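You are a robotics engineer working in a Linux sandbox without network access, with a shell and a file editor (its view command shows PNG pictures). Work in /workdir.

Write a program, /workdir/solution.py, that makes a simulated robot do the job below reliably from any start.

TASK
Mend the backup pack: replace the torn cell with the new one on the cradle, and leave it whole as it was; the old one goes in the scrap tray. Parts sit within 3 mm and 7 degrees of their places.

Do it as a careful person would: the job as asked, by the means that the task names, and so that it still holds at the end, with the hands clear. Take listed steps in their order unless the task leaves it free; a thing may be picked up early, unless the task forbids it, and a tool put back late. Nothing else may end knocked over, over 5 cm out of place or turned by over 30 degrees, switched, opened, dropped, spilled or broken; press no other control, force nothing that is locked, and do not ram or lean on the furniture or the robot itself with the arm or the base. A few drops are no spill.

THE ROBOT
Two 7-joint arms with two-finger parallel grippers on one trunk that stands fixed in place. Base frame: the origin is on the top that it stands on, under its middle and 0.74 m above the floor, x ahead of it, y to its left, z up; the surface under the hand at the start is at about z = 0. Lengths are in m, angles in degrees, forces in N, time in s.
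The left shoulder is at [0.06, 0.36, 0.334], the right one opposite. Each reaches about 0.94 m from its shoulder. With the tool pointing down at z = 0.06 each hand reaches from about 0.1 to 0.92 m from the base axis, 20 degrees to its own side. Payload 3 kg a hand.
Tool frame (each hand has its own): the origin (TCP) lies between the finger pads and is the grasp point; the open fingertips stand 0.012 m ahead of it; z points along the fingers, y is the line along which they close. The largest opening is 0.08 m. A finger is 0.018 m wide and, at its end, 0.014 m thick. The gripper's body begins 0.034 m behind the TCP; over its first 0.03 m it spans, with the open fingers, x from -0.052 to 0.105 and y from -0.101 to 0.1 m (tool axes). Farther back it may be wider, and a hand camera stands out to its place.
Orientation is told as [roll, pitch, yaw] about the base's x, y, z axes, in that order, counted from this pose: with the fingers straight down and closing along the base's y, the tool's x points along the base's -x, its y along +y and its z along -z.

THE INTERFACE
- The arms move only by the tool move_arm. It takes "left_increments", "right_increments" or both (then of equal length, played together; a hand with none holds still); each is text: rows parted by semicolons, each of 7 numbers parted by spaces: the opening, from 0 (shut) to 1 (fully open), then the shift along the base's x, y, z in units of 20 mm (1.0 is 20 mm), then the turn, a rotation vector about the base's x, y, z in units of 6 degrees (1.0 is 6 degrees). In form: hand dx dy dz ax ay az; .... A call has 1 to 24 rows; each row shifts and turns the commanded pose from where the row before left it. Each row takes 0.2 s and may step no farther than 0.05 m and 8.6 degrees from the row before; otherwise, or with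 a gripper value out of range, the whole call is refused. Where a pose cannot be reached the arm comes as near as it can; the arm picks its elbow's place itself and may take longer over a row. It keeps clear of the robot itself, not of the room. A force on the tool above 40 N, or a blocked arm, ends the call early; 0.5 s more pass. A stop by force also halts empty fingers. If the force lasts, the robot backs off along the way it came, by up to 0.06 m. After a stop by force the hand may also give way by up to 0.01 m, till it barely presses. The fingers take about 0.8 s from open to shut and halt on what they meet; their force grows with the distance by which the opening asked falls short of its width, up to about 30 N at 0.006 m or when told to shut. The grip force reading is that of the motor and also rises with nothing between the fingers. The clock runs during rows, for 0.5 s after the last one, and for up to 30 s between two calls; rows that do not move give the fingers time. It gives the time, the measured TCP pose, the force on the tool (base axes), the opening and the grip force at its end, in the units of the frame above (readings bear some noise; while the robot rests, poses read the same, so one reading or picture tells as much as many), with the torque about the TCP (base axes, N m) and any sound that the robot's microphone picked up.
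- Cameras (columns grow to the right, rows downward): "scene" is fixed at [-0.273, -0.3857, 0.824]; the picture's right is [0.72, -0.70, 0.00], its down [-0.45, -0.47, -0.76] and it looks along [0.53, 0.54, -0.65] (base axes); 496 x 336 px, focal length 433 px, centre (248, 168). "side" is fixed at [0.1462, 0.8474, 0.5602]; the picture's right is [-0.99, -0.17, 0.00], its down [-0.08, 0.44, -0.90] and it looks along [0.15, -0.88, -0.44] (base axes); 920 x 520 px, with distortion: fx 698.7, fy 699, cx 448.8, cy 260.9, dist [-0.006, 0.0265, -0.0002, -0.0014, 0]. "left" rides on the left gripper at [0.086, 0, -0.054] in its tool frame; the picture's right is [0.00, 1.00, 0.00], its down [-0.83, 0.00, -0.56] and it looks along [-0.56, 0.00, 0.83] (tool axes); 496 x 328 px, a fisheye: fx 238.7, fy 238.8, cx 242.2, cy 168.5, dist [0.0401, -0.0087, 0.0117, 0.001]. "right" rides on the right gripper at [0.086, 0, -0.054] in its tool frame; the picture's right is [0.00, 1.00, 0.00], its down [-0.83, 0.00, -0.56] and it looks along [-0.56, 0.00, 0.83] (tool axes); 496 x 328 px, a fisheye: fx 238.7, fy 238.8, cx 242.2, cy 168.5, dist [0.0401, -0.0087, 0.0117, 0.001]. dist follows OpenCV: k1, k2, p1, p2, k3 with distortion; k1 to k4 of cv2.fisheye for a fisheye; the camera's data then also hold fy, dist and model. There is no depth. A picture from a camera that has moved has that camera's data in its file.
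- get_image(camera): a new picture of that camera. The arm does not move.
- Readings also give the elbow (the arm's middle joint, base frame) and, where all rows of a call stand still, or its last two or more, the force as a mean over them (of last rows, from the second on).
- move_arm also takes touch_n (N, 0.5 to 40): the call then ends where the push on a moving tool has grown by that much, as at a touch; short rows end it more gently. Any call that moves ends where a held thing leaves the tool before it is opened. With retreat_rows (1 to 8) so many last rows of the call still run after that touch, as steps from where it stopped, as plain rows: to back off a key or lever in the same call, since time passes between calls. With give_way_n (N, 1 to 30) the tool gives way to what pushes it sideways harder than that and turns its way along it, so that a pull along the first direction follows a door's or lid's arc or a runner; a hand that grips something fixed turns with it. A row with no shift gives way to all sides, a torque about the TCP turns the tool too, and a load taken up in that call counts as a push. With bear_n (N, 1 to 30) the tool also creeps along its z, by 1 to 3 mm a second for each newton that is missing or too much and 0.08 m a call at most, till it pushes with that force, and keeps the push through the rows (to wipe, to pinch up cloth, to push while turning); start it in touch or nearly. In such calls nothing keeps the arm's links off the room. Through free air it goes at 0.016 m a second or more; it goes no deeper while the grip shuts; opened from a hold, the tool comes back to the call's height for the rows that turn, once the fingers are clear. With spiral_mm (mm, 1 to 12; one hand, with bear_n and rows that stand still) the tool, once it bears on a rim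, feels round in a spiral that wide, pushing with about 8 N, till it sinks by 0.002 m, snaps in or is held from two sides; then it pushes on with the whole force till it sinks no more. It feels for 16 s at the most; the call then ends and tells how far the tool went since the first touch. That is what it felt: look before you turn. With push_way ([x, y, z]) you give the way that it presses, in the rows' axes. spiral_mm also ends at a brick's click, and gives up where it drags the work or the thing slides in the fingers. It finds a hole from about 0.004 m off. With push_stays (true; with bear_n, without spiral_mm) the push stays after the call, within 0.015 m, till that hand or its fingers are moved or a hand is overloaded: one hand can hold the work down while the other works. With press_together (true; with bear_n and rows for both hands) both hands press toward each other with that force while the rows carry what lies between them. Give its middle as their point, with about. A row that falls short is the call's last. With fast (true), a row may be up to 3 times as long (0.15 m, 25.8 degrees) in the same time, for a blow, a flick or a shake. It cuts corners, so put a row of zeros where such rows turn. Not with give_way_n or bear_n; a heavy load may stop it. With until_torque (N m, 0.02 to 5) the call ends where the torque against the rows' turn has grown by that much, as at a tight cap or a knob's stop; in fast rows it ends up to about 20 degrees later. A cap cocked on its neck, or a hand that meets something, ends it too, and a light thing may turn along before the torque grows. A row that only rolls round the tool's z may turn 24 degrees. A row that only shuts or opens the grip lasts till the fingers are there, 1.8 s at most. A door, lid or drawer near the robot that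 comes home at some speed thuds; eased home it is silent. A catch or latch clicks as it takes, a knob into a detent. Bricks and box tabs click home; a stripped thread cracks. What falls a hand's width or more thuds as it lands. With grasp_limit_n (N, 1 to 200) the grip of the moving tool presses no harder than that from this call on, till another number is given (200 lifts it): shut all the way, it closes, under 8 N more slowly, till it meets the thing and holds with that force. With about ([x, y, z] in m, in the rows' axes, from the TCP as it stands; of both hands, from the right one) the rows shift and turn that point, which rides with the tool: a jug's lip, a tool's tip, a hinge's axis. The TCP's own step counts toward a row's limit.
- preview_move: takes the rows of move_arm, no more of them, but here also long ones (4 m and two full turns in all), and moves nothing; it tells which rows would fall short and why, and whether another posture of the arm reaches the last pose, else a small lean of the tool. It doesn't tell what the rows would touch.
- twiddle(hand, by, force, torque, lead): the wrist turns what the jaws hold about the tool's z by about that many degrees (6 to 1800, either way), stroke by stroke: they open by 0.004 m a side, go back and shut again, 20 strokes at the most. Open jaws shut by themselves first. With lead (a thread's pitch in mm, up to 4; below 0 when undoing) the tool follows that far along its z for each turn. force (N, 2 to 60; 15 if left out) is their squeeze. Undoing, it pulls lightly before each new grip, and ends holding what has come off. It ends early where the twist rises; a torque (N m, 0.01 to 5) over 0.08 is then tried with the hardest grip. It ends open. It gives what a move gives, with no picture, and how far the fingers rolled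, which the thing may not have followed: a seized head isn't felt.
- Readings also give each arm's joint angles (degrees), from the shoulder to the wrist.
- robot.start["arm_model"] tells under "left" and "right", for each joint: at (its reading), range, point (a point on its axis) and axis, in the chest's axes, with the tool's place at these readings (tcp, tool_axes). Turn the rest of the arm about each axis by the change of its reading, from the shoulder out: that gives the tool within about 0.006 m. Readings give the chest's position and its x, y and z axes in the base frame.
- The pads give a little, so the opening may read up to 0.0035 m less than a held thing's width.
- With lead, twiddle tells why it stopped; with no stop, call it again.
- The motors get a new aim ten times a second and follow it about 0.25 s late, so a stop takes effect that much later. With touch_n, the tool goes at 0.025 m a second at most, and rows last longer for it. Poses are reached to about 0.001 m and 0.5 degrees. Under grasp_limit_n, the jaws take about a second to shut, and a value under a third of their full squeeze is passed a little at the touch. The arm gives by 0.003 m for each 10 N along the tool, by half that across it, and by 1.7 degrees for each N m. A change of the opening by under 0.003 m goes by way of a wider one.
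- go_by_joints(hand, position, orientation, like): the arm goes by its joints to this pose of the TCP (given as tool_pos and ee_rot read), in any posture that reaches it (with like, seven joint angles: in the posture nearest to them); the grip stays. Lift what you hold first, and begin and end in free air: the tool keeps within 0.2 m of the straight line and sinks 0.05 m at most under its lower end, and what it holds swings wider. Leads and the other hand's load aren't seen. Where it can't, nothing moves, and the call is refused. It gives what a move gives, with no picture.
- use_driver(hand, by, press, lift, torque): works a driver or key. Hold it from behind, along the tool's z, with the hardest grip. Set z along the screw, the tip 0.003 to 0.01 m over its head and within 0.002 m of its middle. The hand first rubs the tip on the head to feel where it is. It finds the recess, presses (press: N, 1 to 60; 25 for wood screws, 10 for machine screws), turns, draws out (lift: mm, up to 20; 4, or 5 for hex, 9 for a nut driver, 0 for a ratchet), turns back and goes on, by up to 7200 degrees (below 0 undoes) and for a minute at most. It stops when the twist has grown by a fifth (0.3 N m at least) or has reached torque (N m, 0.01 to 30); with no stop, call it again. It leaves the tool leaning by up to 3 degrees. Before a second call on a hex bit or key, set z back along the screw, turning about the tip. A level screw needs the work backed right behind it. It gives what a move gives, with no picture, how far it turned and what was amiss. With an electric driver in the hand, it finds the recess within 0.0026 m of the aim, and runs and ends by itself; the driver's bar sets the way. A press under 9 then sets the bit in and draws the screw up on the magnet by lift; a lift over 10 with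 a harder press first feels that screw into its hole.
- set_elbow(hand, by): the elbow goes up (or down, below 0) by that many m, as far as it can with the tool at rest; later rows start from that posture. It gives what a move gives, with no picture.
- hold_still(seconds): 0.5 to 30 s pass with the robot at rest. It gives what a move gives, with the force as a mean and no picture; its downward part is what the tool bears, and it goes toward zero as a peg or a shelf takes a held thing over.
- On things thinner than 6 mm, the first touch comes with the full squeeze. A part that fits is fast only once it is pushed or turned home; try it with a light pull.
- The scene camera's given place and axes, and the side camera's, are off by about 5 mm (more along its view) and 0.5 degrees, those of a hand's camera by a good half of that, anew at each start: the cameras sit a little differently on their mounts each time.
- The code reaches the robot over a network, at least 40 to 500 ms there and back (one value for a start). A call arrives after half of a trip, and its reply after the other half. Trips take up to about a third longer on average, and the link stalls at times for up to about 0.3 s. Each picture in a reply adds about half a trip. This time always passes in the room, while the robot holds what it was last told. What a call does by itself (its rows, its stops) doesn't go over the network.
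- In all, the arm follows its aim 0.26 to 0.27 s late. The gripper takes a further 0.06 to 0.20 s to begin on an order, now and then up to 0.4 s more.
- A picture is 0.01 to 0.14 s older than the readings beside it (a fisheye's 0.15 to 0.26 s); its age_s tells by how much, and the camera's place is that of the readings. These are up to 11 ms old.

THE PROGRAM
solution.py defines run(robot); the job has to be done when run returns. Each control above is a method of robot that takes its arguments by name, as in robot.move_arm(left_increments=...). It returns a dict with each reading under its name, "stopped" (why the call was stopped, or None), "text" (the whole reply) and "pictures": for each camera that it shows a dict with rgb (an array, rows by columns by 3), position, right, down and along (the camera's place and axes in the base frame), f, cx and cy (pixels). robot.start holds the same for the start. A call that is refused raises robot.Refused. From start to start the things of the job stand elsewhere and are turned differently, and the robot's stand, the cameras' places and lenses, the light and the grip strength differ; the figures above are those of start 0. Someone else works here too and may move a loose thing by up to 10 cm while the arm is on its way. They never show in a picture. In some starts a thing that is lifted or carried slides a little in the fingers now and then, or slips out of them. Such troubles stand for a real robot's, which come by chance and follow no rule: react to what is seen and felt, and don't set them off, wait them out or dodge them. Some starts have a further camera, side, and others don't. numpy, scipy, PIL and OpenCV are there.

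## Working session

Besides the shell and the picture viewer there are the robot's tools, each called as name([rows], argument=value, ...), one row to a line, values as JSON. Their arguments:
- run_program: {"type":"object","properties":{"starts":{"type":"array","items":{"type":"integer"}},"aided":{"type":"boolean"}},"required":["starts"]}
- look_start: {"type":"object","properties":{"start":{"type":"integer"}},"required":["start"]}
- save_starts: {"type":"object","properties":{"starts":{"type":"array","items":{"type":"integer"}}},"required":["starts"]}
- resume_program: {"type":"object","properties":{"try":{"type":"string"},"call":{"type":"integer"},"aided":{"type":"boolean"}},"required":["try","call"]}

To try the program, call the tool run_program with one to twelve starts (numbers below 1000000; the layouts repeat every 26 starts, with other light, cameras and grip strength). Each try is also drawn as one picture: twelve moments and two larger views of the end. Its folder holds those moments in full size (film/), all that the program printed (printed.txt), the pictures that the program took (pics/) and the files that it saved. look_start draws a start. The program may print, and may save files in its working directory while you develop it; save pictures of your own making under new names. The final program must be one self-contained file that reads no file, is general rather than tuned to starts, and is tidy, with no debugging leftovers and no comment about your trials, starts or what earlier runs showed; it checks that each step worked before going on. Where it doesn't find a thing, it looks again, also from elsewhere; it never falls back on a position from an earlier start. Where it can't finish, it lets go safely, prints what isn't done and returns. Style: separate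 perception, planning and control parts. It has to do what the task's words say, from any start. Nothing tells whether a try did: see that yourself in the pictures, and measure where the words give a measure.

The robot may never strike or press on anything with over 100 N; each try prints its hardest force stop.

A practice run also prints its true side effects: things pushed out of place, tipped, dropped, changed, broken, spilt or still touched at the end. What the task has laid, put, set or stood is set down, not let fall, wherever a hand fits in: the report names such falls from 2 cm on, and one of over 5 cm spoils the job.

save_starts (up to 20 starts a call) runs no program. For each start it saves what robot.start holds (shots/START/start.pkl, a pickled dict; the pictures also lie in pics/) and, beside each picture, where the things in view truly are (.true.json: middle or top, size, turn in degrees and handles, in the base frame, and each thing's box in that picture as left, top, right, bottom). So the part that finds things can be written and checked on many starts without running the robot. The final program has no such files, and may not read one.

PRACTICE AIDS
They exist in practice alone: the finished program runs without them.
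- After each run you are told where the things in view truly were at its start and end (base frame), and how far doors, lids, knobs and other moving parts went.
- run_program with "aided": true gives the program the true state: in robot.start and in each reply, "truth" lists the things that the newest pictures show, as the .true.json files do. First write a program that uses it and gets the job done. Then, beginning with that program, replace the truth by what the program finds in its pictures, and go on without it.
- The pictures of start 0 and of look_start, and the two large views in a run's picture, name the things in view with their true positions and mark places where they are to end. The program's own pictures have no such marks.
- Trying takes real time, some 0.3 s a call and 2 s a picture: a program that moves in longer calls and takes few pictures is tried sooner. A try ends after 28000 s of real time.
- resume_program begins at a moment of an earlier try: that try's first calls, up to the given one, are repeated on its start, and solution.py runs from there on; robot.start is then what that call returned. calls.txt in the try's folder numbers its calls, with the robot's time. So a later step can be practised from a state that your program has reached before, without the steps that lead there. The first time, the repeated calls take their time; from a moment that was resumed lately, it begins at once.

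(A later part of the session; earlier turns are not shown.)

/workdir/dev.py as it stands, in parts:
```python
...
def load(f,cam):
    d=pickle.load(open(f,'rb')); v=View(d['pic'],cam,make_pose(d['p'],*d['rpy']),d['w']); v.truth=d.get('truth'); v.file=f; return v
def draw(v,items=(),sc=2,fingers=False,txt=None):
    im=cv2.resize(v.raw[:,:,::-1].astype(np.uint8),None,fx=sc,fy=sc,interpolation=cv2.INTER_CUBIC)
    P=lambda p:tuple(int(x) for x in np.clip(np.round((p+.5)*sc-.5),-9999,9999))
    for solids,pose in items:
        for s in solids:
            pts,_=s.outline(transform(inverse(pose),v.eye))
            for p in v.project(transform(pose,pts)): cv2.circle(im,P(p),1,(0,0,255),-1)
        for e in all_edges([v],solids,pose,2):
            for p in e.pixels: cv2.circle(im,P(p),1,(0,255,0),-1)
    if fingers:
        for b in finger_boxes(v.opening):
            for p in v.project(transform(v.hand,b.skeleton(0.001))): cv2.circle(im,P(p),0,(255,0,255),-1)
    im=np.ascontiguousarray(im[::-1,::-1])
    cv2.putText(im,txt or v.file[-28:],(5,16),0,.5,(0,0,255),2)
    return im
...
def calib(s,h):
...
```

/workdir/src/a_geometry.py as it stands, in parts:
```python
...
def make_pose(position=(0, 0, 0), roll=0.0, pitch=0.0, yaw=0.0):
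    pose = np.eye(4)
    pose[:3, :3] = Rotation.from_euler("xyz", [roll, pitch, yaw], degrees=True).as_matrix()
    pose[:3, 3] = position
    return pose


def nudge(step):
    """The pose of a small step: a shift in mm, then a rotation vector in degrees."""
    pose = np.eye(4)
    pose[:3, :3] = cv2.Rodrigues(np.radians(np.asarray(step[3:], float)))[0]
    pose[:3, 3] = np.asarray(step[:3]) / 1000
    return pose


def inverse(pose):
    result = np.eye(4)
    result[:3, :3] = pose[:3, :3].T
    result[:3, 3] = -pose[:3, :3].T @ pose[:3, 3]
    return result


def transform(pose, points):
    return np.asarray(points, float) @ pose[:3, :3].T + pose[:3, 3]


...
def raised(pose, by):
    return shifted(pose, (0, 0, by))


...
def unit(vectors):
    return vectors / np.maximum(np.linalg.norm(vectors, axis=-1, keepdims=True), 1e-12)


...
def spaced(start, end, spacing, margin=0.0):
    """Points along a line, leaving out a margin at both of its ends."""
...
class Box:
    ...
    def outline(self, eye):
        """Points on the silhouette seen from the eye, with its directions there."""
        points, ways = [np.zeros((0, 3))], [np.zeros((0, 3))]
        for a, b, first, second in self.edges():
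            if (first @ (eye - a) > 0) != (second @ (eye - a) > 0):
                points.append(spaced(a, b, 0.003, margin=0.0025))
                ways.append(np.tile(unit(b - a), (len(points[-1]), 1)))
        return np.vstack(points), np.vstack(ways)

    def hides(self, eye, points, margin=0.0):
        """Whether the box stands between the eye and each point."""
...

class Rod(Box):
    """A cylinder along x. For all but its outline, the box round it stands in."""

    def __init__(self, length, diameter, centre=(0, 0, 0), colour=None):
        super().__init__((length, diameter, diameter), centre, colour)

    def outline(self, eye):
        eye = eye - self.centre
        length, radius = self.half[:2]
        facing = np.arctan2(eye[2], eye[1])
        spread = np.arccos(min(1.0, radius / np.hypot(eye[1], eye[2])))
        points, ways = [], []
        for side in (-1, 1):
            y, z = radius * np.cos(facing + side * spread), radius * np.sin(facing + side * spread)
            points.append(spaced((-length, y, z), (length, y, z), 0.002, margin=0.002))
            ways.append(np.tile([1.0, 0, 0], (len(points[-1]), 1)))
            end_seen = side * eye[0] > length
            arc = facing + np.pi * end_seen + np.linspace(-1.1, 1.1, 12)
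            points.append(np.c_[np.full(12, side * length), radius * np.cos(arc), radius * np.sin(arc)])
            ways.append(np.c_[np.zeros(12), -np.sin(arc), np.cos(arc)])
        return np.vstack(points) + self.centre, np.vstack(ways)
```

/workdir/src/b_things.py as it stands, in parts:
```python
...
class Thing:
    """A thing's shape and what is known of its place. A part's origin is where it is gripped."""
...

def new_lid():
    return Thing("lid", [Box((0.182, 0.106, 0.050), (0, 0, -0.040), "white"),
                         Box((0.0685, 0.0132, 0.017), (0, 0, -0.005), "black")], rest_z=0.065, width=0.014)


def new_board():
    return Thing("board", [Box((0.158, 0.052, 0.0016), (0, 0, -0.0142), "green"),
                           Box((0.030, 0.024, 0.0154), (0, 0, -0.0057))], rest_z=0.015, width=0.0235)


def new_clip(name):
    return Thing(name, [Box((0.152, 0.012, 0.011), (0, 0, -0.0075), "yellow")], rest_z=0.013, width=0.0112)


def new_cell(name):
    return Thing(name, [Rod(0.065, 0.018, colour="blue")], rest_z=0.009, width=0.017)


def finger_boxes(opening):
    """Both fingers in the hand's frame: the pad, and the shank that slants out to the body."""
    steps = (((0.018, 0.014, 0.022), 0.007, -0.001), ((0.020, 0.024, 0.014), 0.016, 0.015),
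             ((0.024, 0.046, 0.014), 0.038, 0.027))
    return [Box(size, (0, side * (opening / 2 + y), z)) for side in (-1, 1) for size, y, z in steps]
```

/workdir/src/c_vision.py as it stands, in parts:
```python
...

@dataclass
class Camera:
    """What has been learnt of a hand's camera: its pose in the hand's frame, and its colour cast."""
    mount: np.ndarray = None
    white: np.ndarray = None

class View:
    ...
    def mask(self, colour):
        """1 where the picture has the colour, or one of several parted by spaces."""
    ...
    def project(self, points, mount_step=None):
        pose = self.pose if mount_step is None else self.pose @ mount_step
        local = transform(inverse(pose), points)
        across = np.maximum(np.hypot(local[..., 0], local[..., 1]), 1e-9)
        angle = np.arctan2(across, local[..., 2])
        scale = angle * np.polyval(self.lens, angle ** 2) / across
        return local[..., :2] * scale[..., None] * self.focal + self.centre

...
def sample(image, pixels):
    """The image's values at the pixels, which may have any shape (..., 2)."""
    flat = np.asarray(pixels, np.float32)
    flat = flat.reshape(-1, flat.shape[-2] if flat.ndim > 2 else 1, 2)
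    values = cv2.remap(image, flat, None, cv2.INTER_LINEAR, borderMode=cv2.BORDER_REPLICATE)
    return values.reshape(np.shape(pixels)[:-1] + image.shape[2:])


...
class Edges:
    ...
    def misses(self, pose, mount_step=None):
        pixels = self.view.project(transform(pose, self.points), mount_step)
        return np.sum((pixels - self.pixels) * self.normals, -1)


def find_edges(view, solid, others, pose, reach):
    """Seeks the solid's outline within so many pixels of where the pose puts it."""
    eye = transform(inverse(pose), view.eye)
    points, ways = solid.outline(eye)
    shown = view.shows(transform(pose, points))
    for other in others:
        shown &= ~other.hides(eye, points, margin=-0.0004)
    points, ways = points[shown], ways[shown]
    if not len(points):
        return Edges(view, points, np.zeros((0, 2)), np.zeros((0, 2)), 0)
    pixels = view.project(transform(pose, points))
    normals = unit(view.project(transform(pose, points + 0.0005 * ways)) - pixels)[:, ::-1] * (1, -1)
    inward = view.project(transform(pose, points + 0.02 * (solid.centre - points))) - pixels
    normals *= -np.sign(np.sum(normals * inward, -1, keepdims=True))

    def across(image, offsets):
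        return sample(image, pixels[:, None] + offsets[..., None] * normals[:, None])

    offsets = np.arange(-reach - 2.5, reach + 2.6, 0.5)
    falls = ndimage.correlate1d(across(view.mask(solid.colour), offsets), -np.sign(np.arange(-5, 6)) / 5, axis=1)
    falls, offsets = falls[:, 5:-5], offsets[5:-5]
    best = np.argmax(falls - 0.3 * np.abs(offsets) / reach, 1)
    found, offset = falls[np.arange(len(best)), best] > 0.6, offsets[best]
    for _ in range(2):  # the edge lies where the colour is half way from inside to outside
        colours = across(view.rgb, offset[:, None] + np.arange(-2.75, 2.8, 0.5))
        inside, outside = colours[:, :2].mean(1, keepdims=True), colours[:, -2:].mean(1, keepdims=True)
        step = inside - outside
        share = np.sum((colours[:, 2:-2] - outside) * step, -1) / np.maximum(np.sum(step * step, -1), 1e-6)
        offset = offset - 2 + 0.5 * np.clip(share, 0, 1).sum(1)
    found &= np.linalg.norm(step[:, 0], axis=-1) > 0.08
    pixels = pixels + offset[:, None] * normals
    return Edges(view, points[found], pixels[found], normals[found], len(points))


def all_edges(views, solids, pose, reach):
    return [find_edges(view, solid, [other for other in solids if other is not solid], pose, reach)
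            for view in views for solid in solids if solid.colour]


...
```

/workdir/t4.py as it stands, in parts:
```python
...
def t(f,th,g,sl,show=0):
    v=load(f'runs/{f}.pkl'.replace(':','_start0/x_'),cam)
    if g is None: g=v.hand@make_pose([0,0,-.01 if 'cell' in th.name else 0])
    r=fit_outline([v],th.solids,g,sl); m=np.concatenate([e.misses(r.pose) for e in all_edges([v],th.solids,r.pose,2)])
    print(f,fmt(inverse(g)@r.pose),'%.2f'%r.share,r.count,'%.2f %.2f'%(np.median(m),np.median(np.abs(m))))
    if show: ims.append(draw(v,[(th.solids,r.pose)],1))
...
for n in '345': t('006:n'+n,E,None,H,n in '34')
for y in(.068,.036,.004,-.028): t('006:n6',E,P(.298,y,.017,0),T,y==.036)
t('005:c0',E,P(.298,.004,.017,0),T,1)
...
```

View /workdir/v/a.png

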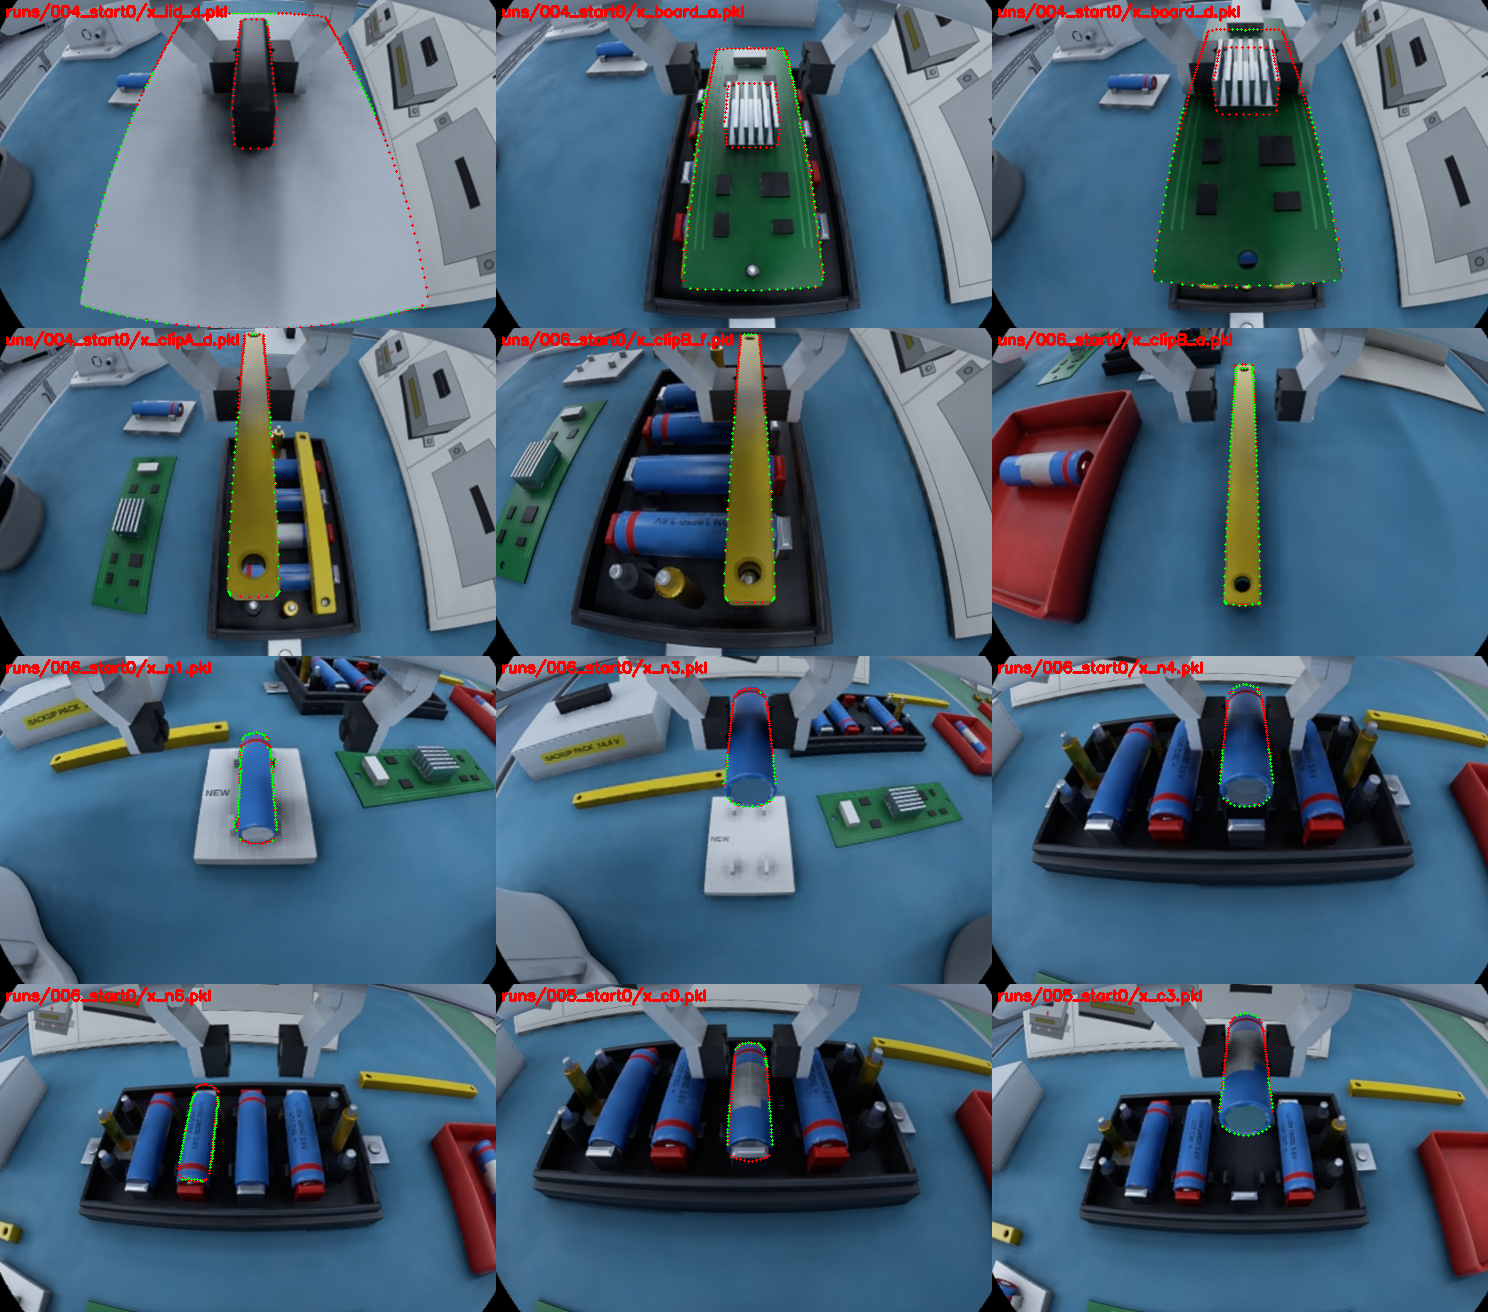

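```bash
cd /workdir && python - <<'EOF'
s=open('src/c_vision.py').read()
s=s.replace('''}


@dataclass
class Camera''','''}

TONES = {  # what falls on the way out of a thing of that colour, and by how much at least
    "white": (lambda r, g, b: np.minimum(r, b), 0.07),
    "black": (lambda r, g, b: -np.maximum(r, b), 0.08),
    "green": (lambda r, g, b: g - np.maximum(r, b), 0.03),
    "yellow": (lambda r, g, b: np.minimum(r, g) - 0.8 * b, 0.06),
    "red": (lambda r, g, b: r - g, 0.10),
    "blue": (lambda r, g, b: b - 0.95 * g, 0.04),
}


@dataclass
class Camera''')
s=s.replace('''    falls = ndimage.correlate1d(across(view.mask(solid.colour), offsets), -np.sign(np.arange(-5, 6)) / 5, axis=1)
    falls, offsets = falls[:, 5:-5], offsets[5:-5]
    best = np.argmax(falls - 0.3 * np.abs(offsets) / reach, 1)
    found, offset = falls[np.arange(len(best)), best] > 0.6, offsets[best]
''','''    tone, least = TONES[solid.colour]
    tones = tone(*np.moveaxis(across(view.rgb, offsets), 2, 0))
    falls = ndimage.correlate1d(tones, -np.sign(np.arange(-4, 5)) / 4, axis=1) / least
    peaks = (falls > 1) & (falls >= ndimage.maximum_filter1d(falls, 5, axis=1))
    merit = np.where(peaks, np.minimum(falls / 3, 1) - 0.3 * np.abs(offsets) / reach, 0)[:, 5:-5]
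    found, offset = merit.max(1) > 0, offsets[5:-5][merit.argmax(1)]
''')
s=s.replace('''    found &= np.linalg.norm(step[:, 0], axis=-1) > 0.08
''','')
s=s.replace('''    points, ways = solid.outline(eye)
    shown''','''    points, ways, inward = solid.outline(eye)
    shown''').replace("points, ways = points[shown], ways[shown]","points, ways, inward = points[shown], ways[shown], inward[shown]")
s=s.replace("points + 0.02 * (solid.centre - points)","points + 0.0005 * inward")
open('src/c_vision.py','w').write(s)
s=open('src/a_geometry.py').read()
s=s.replace('''        """Points on the silhouette seen from the eye, with its directions there."""''','''        """Points on the silhouette seen from the eye, the ways along it and the ways inward."""''')
s=s.replace('''        return np.vstack(points), np.vstack(ways)

    def hides''','''        return np.vstack(points), np.vstack(ways), unit(self.centre - np.vstack(points))

    def hides''')
i=s.index('class Rod(Box)')
s=s[:i]+'''class Rod(Box):
    """A cylinder along x. For gaps, the box round it stands in."""

    def __init__(self, length, diameter, centre=(0, 0, 0), colour=None):
        super().__init__((length, diameter, diameter), centre, colour)

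    def arc(self, end, middle):
        angles = middle + np.linspace(-1.1, 1.1, 12)
        points = np.c_[np.full(12, end), np.cos(angles), np.sin(angles)] * self.half
        return points + self.centre, np.c_[np.zeros(12), -np.sin(angles), np.cos(angles)]

    def outline(self, eye):
        eye = eye - self.centre
        facing = np.arctan2(eye[2], eye[1])
        spread = np.arccos(min(1.0, self.half[1] / np.hypot(eye[1], eye[2])))
        pieces = []
        for side in (-1, 1):
            tip = np.array([1, np.cos(facing + side * spread), np.sin(facing + side * spread)]) * self.half
            flank = spaced(tip * (-1, 1, 1), tip, 0.002, margin=0.002) + self.centre
            pieces.append((flank, np.tile([1.0, 0, 0], (len(flank), 1))))
            pieces.append(self.arc(side, facing + np.pi * (side * eye[0] > self.half[0])))
        points, ways = map(np.vstack, zip(*pieces))
        return points, ways, unit(self.centre - points)

    def hides(self, eye, points, margin=0.0):
        return np.zeros(len(points), bool)


class Band(Rod):
    """A ring printed round a rod."""

    def outline(self, eye):
        facing = np.arctan2(eye[2], eye[1])
        points, ways = map(np.vstack, zip(self.arc(-1, facing), self.arc(1, facing)))
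        return points, ways, unit((self.centre - points) * (1, 0, 0))
'''
open('src/a_geometry.py','w').write(s)
EOF
sed -i 's/pts,_=s.outline/pts,_,_=s.outline/' dev.py
cat > t5.py <<'EOF'
from dev import *
cam=calib(0,'r')
P=lambda x,y,z,a=90:make_pose([x,y,z],yaw=a)
def V(f): return load(f'runs/{f}.pkl'.replace(':','_start0/x_'),cam)
def ortho(v,g,z,hx,hy,res=8000):
    X,Y=np.meshgrid(np.arange(-hx,hx,1/res),np.arange(hy,-hy,-1/res))
    im=sample(v.raw,v.project(transform(g,np.dstack([X,Y,X*0+z]))))[:,:,::-1].astype(np.uint8).copy()
    for x in np.arange(-.1,.1,.01): cv2.line(im,(int((x+hx)*res),0),(int((x+hx)*res),12 if abs(x)>1e-6 else 30),(0,255,255),1)
    for y in np.arange(-.1,.1,.01): cv2.line(im,(0,int((hy-y)*res)),(12,int((hy-y)*res)),(0,255,255),1)
    return im
g=P(.298,.02,0)
ims=[ortho(V('004:board_a'),g,.058,.09,.02),ortho(V('004:board_b'),g,.058,.09,.02),ortho(V('004:board_a'),g,.049,.09,.02),ortho(V('006:n1'),P(.157,.165,0,-9),.026,.09,.012),ortho(V('004:nc3'),P(.298,.036,0,180),.026,.09,.012)]
cv2.imwrite('v/a.png',np.vstack(ims))
EOF
python t5.py
```

```text
(no output)
```

View /workdir/v/a.png

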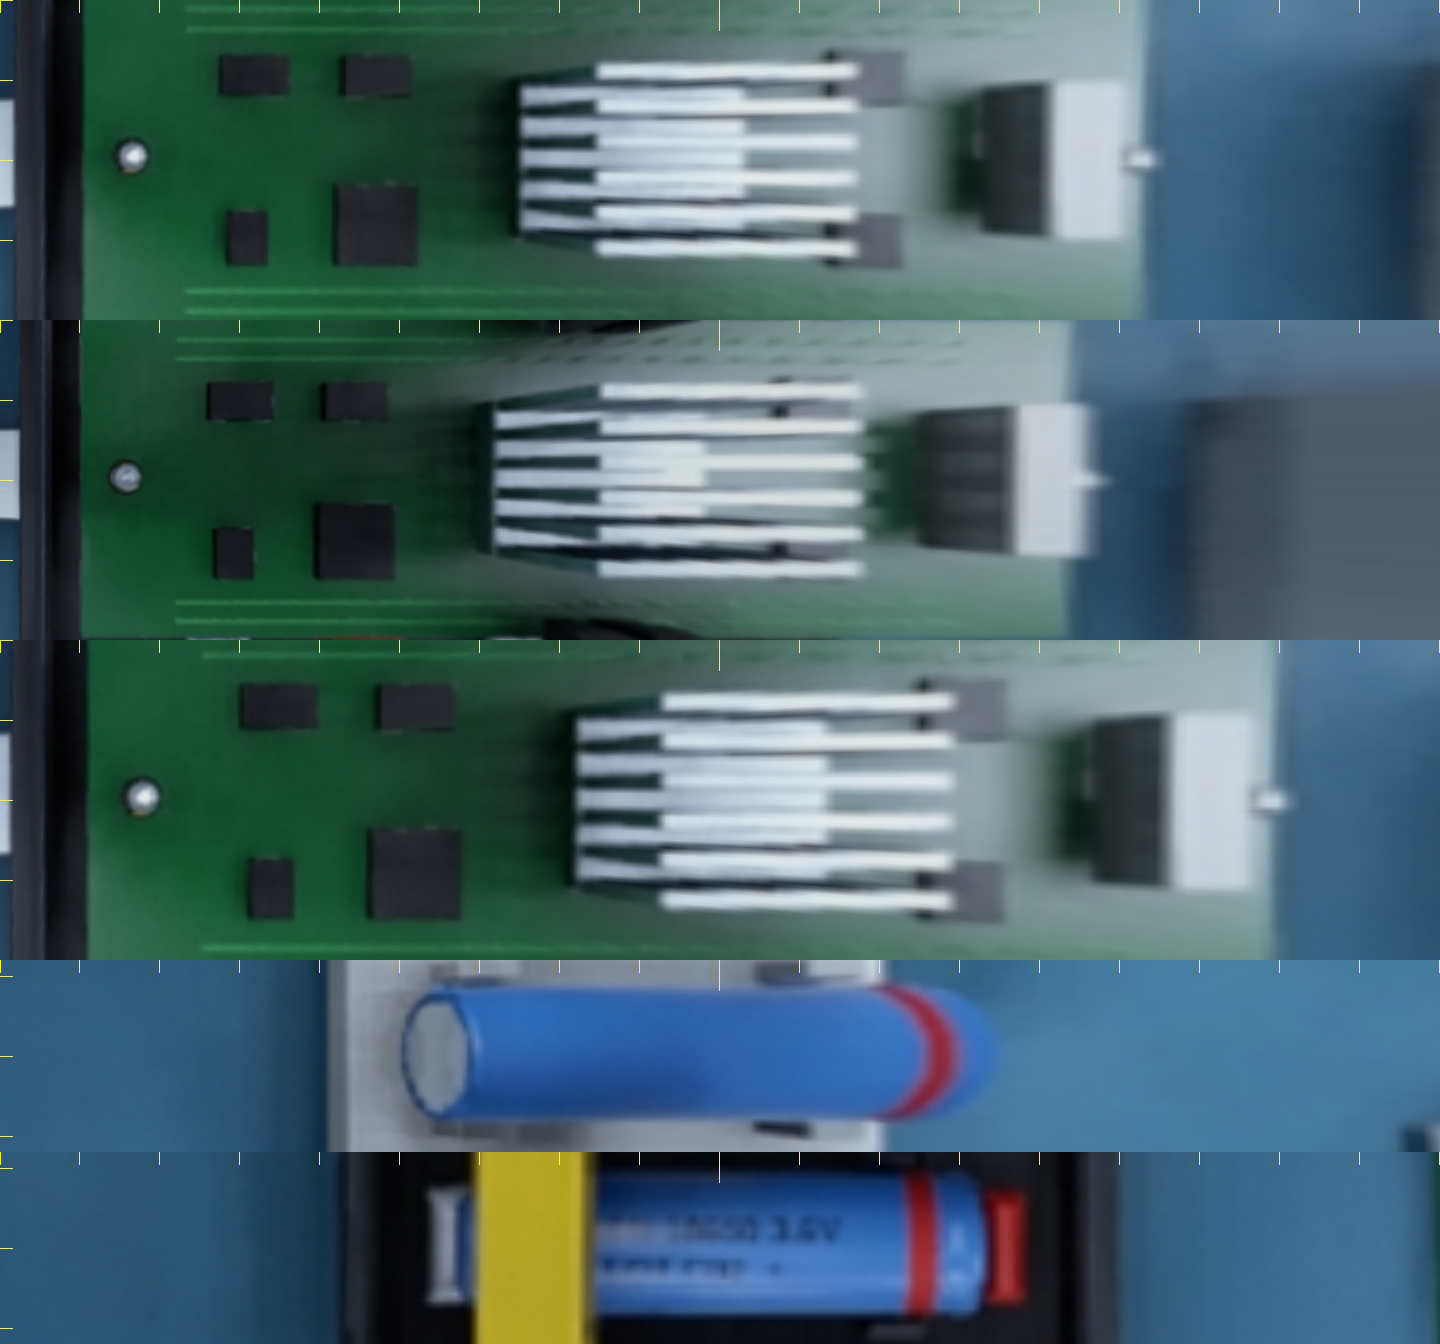

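```bash
cd /workdir && cat > t6.py <<'EOF'
from dev import *
cam=calib(0,'r'); m0=cam.mount
P=lambda x,y,z,a=90:make_pose([x,y,z],yaw=a)
def V(f): return load(f'runs/{f}.pkl'.replace(':','_start0/x_'),cam)
D=dict(lL=182,lW=106,ltop=64,hL=68.5,hW=13.2,htop=82.5,hbot=65.5,bL=158,bW=52,bz=42.6,sL=32,sW=24,sz=58.5,cx=56.5,cL=10,cW=21,cz=51.5,kL=152,kW=12,ktop=38,kbot=27,e0=-32.5,e1=32.5,eD=18,ez=17,r0=23.5,r1=27.2)
def sol(d):
    d=type('D',(),{k:v/1000 for k,v in d.items()})
    B=lambda L,W,t,b,c,x=0:Box((L,W,t-b),(x,0,(t+b)/2),c)
    return dict(lid=[B(d.lL,d.lW,d.ltop,.014,'white'),B(d.hL,d.hW,d.htop,d.hbot,'black')],
     board=[B(d.bL,d.bW,d.bz,d.bz-.001,'green'),B(d.sL,d.sW,d.sz,d.sz-.0001,'white'),B(d.cL,d.cW,d.cz,d.cz-.0001,'white',d.cx)],
     clip=[B(d.kL,d.kW,d.ktop,d.kbot,'yellow')],
     cell=[Rod(d.e1-d.e0,d.eD,((d.e0+d.e1)/2,0,0),'blue'),Band(d.r1-d.r0,d.eD,((d.r0+d.r1)/2,0,0),'red')]),d.ez
obs=[]
for f in '008:rc0 008:rc1 008:rc2 004:lid_a 004:lid_b'.split(): obs.append((V(f),'lid',P(.298,.02,0)))
for f in '004:board_a 004:board_b 004:board_c 006:board_e'.split(): obs.append((V(f),'board',P(.298,.02,0)))
for f in '004:clipA_a 004:clipA_b 004:nb0 004:nb1 004:nb2 004:nb3 004:nb4'.split():
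    for x in(.276,.32): obs.append((V(f),'clip',P(x,.02,0)))
for f in '005:c0 005:c3 005:clipB_d 004:nc1 004:nc2 004:nc3 004:nc4'.split():
    for y,a in((.068,0),(.036,180),(-.028,180)): obs.append((V(f),'cell',P(.298,y,0,a)))
K=list(D); x=np.zeros(len(K)+9)
def unpack(x): return {k:D[k]+x[9+i] for i,k in enumerate(K)}
def pose(x,k,g,ez): 
    c=make_pose([.298,.02,0]); return c@nudge([x[6],x[7],0,0,0,x[8]])@inverse(c)@raised(g,ez if k=='cell' else 0)
for it in range(5):
    cam.mount=m0@nudge(x[:6]); S,ez=sol(unpack(x)); E=[]
    for v,k,g in obs:
        for j,e in enumerate(all_edges([v],S[k],pose(x,k,g,ez),3)):
            if len(e.points): E.append((e,k,j,g,(e.points-S[k][j].centre)/S[k][j].half))
    def res(x):
        cam.mount=m0@nudge(x[:6]); S,ez=sol(unpack(x)); r=[]
        for e,k,j,g,n in E:
            e.points=n*S[k][j].half+S[k][j].centre; r.append(e.misses(pose(x,k,g,ez)))
        return np.concatenate(r+[x*.05])
    o=least_squares(res,x,loss='cauchy',f_scale=.4); x=o.x
sd=np.sqrt(np.diag(np.linalg.inv(o.jac.T@o.jac)))*.3
print(np.round(x[:9],2),np.round(sd[:9],2),np.median(np.abs(o.fun)))
print({k:'%.2f±%.2f'%(v,s) for (k,v),s in zip(unpack(x).items(),sd[9:])})
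EOF
python t6.py
```

```text
[-0.63 -0.17  0.9  -0.02  0.21 -0.37 -0.16  0.28  0.26] [0.07 0.04 0.05 0.01 0.03 0.04 0.01 0.01 0.05] 0.31041789642511125
{'lL': '181.35±0.05', 'lW': '105.42±0.05', 'ltop': '63.76±0.05', 'hL': '68.71±0.11', 'hW': '13.17±0.04', 'htop': '82.23±0.10', 'hbot': '65.79±0.11', 'bL': '157.33±0.06', 'bW': '51.51±0.05', 'bz': '43.07±0.06', 'sL': '31.87±0.10', 'sW': '23.86±0.06', 'sz': '58.06±0.06', 'cx': '60.42±0.44', 'cL': '11.30±0.23', 'cW': '21.93±0.14', 'cz': '49.38±0.22', 'kL': '150.68±0.08', 'kW': '11.28±0.03', 'ktop': '37.88±0.06', 'kbot': '26.66±0.06', 'e0': '-32.94±0.06', 'e1': '31.98±0.04', 'eD': '18.27±0.02', 'ez': '16.77±0.05', 'r0': '22.70±0.03', 'r1': '26.29±0.03'}
```

```bash
cd /workdir && python - <<'EOF'
s=open('src/b_things.py').read()
i=s.index('def new_lid'); j=s.index('def finger_boxes')
s=s[:i]+'''def new_lid():
    shell = Box((0.1814, 0.1054, 0.0498), (0, 0, -0.0401), "white")
    handle = Box((0.0687, 0.0132, 0.0165), (0, 0, -0.005), "black")
    return Thing("lid", [shell, handle], rest_z=0.065, width=0.014)


def new_board():
    plate = Box((0.1574, 0.0515, 0.001), (0, 0, -0.0135), "green")
    heat_sink = Box((0.031, 0.023, 0.0145), (0, 0, -0.00575))
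    fin_tops = Box((0.032, 0.024, 0.0001), (0, 0, 0.002), "white")
    socket_top = Box((0.0113, 0.022, 0.0001), (0.0604, 0, -0.0066), "white")
    return Thing("board", [plate, heat_sink, fin_tops, socket_top], rest_z=0.015, width=0.0235)


def new_clip(name):
    return Thing(name, [Box((0.1507, 0.0113, 0.0112), (0, 0, -0.0077), "yellow")], rest_z=0.0133, width=0.0112)


def new_cell(name):
    """A cell's x points to its plus end, which has the red ring."""
    sleeve = Rod(0.0649, 0.0183, (-0.0004, 0, 0), "blue")
    return Thing(name, [sleeve, Band(0.0036, 0.0183, (0.0245, 0, 0), "red")], rest_z=0.0091, width=0.017)


'''+s[j:]
open('src/b_things.py','w').write(s)
s=open('t4.py').read()
s=s.replace("P(.298,y,.017,0),T,y==","P(.298,y,.017,180*(y in(.036,-.028))),T,y==")
open('t4.py','w').write(s)
EOF
python t4.py
```

```text
004:lid_a [0.3 0.2 0.0 | 0.0 0.0 -0.1] 0.97 189 0.01 0.10
004:lid_b [0.2 0.2 0.0 | 0.0 0.0 -0.1] 0.98 179 -0.06 0.11
004:lid_c [0.2 -0.2 0.4 | 0.3 -0.2 -0.2] 0.89 123 0.01 0.08
004:lid_d [0.2 -0.2 0.3 | 0.4 -0.3 -0.1] 0.75 103 0.02 0.15
004:board_a [0.3 0.0 0.0 | 0.0 0.0 -0.2] 0.68 133 -0.34 0.63
004:board_b [0.2 -0.0 0.0 | 0.0 0.0 -0.1] 0.95 148 0.07 0.33
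004:board_c [-0.1 0.2 0.2 | 0.0 0.2 0.2] 0.94 102 0.03 0.20
004:board_d [0.1 0.1 -0.1 | 0.1 0.1 0.2] 0.88 95 0.08 0.16
006:board_a [-0.5 0.1 0.0 | 0.0 0.0 -0.2] 0.96 189 0.35 0.36
006:board_c [0.4 0.2 0.1 | 0.0 0.2 -0.3] 0.93 101 0.02 0.17
006:board_d [0.2 0.2 0.0 | -0.0 0.1 -0.3] 0.94 103 0.11 0.21
006:board_f [0.1 0.1 0.3 | 0.4 0.3 -0.3] 0.94 102 0.02 0.22
004:clipA_a [0.3 0.6 0.0 | 0.0 0.0 -0.2] 0.99 115 -0.33 0.34
004:clipA_b [0.4 0.3 0.0 | 0.0 0.0 -0.1] 0.96 107 -0.27 0.31
004:nb0 [-0.1 0.8 0.0 | 0.0 0.0 -0.2] 1.00 116 0.23 0.24
004:nb1 [0.4 0.1 0.0 | 0.0 0.0 -0.0] 0.63 73 0.15 0.36
004:nb2 [0.2 0.6 0.0 | 0.0 0.0 -0.1] 0.85 99 0.40 0.45
004:nb3 [0.5 0.3 0.0 | 0.0 0.0 -0.1] 1.00 116 0.01 0.16
004:nb4 [0.6 -0.0 0.0 | 0.0 0.0 -0.1] 1.00 116 -0.19 0.26
004:clipA_c [0.9 0.2 1.5 | -0.1 1.0 -0.3] 0.95 72 0.00 0.21
004:clipA_d [0.7 0.1 2.6 | -0.2 0.0 -0.4] 0.92 69 -0.02 0.17
006:clipB_c [0.2 0.2 -0.3 | 0.0 1.0 -0.3] 1.00 76 -0.03 0.22
006:clipB_d [-0.1 0.2 -0.3 | 0.0 0.8 -0.2] 0.99 75 -0.06 0.19
006:clipB_f [-0.3 0.2 -0.2 | -0.1 1.0 -0.2] 0.95 72 -0.04 0.15
006:clipB_a [1.1 0.2 0.0 | 0.0 0.0 -0.0] 1.00 116 -0.30 0.34
006:n0 [1.0 0.9 0.0 | 0.0 0.0 0.2] 0.88 98 0.16 0.37
006:n1 [2.0 0.2 0.0 | 0.0 0.0 0.3] 0.94 105 0.14 0.44
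006:n2 [0.7 -0.3 0.0 | 0.0 0.0 0.8] 0.69 77 0.29 0.62
006:n3 [3.2 0.2 -1.4 | -0.0 -0.3 0.1] 0.75 45 0.03 0.31
006:n4 [1.5 0.3 0.3 | 0.0 1.3 0.3] 0.95 58 -0.14 0.20
006:n5 [-0.8 0.2 0.7 | 0.0 -0.4 -0.1] 0.76 48 -0.10 0.24
006:n6 [0.3 -0.9 0.0 | 0.0 0.0 0.1] 0.87 97 -0.14 0.26
006:n6 [-0.4 0.4 0.0 | 0.0 0.0 -0.0] 0.85 95 -0.06 0.19
006:n6 [0.3 -1.3 0.0 | 0.0 0.0 -0.3] 0.89 100 -0.26 0.29
006:n6 [0.2 0.2 0.0 | 0.0 0.0 -0.2] 0.85 95 -0.04 0.16
005:c0 [0.2 0.4 0.0 | 0.0 0.0 -0.2] 0.68 67 -0.22 0.28
005:c3 [1.3 0.2 0.2 | -0.0 1.6 -0.1] 0.84 53 0.05 0.21
```

View /workdir/v/a.png

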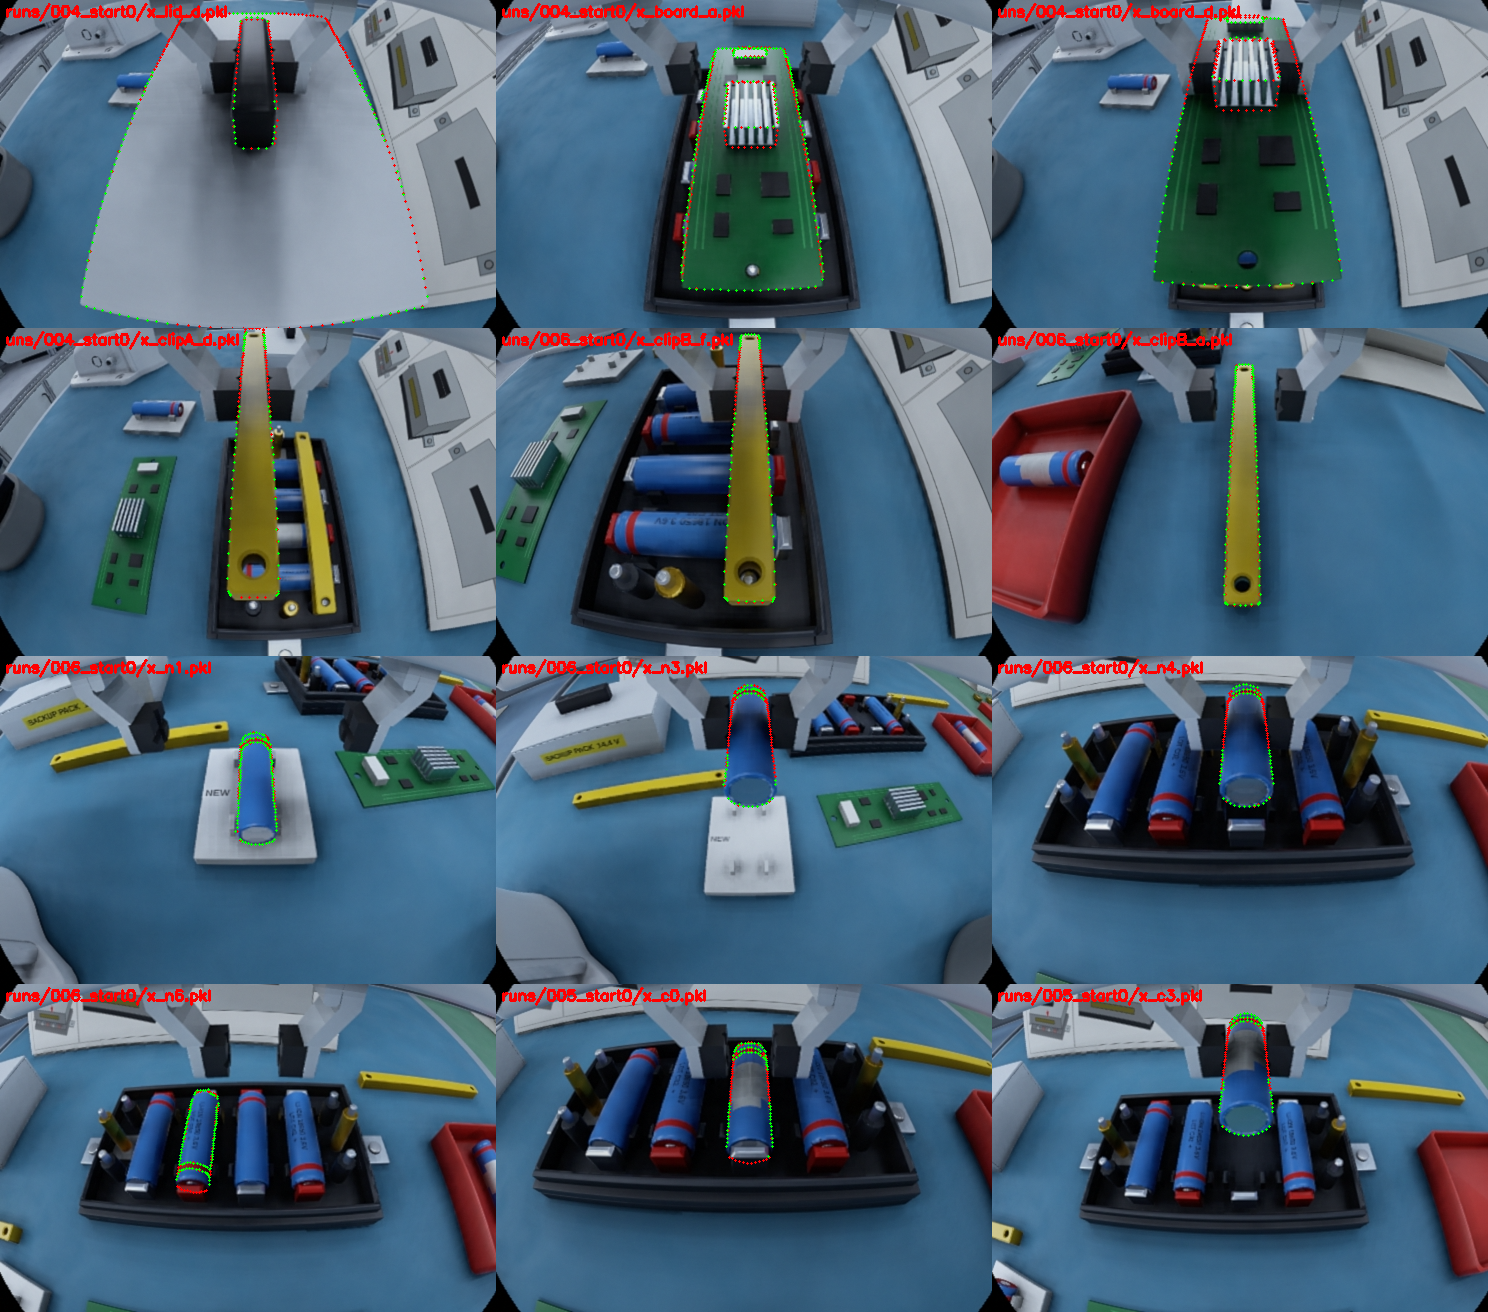

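```bash
cd /workdir && python - <<'EOF'
import cv2,numpy as np
a=[cv2.imread(f'runs/{f}.png') for f in('004_start0/x_clipA_ds','005_start0/x_c1s')]
print(a[0].shape)
cv2.imwrite('v/a.png',np.hstack([cv2.resize(i[60:420,180:540],None,fx=2,fy=2,interpolation=cv2.INTER_CUBIC) for i in a]))
EOF
for g in 1.5 2.2; do cp src/c_vision.py /tmp/c.py; sed -i "s/np.arange(-2.75, 2.8, 0.5))/np.arange(-2.75, 2.8, 0.5)) ** $g/" src/c_vision.py; python t6.py; cp /tmp/c.py src/c_vision.py; done; python - <<'EOF'
import pickle
d=pickle.load(open('/workdir/shots/0/start.pkl','rb')); print(d['arm_model']['right']); print(d['chest position'])
EOF
```

```text
(520, 920, 3)
[-0.53  0.09  0.25  0.03  0.19 -0.34 -0.16  0.28  0.29] [0.07 0.04 0.05 0.01 0.03 0.04 0.01 0.01 0.05] 0.32396514222711614
{'lL': '181.16±0.05', 'lW': '105.26±0.05', 'ltop': '63.77±0.05', 'hL': '68.74±0.11', 'hW': '13.26±0.04', 'htop': '82.36±0.10', 'hbot': '65.67±0.11', 'bL': '157.17±0.06', 'bW': '51.54±0.05', 'bz': '43.06±0.06', 'sL': '31.75±0.10', 'sW': '23.79±0.06', 'sz': '58.02±0.06', 'cx': '60.51±0.44', 'cL': '10.93±0.24', 'cW': '21.90±0.13', 'cz': '49.33±0.22', 'kL': '150.41±0.08', 'kW': '10.97±0.03', 'ktop': '38.03±0.06', 'kbot': '26.65±0.06', 'e0': '-32.90±0.06', 'e1': '31.99±0.04', 'eD': '17.92±0.02', 'ez': '16.84±0.06', 'r0': '22.61±0.03', 'r1': '26.32±0.03'}
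[-0.59  0.16  0.51  0.05  0.21 -0.42 -0.16  0.28  0.32] [0.07 0.04 0.06 0.01 0.03 0.04 0.01 0.01 0.05] 0.33325465625459816
{'lL': '180.93±0.05', 'lW': '105.09±0.05', 'ltop': '63.73±0.06', 'hL': '68.80±0.11', 'hW': '13.39±0.04', 'htop': '82.45±0.10', 'hbot': '65.51±0.10', 'bL': '156.96±0.06', 'bW': '51.48±0.06', 'bz': '43.01±0.07', 'sL': '31.57±0.11', 'sW': '23.71±0.06', 'sz': '57.94±0.07', 'cx': '60.51±0.44', 'cL': '10.43±0.24', 'cW': '21.81±0.13', 'cz': '49.26±0.22', 'kL': '150.20±0.08', 'kW': '10.68±0.03', 'ktop': '38.07±0.06', 'kbot': '26.65±0.06', 'e0': '-33.12±0.07', 'e1': '31.96±0.05', 'eD': '17.48±0.02', 'ez': '16.94±0.06', 'r0': '22.51±0.03', 'r1': '26.36±0.03'}
{'at': [17.47, -1.48, 5.73, 125.21, 0.17, 56.27, 23.08], 'range': [[-164.0, 164.0], [-99.0, 99.0], [-164.0, 164.0], [6.0, 174.0], [-164.0, 164.0], [-33.0, 179.0], [-209.0, 119.0]], 'point': [[0.06, -0.36, 0.0], [0.06, -0.36, 0.0], [0.0522, -0.3625, 0.3159], [0.128, -0.33, 0.3181], [0.4638, -0.1865, 0.1734], [0.4638, -0.1865, 0.1734], [0.5447, -0.1519, 0.0664]], 'axis': [[0.0, 0.0, 1.0], [-0.3003, 0.9539, 0.0], [-0.0247, -0.0078, 0.9997], [-0.3939, 0.9191, -0.0026], [0.7649, 0.3263, -0.5553], [-0.3924, 0.9198, 0.0], [-0.0001, -0.0001, -1.0]], 'slides': [False, False, False, False, False, False, False], 'tcp': [0.5447, -0.1519, -0.0336], 'tool_axes': [[-1.0, -0.0004, 0.0001], [-0.0004, 1.0, -0.0001], [-0.0001, -0.0001, -1.0]]}
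[-0.0001, -0.0002, 0.334]
```

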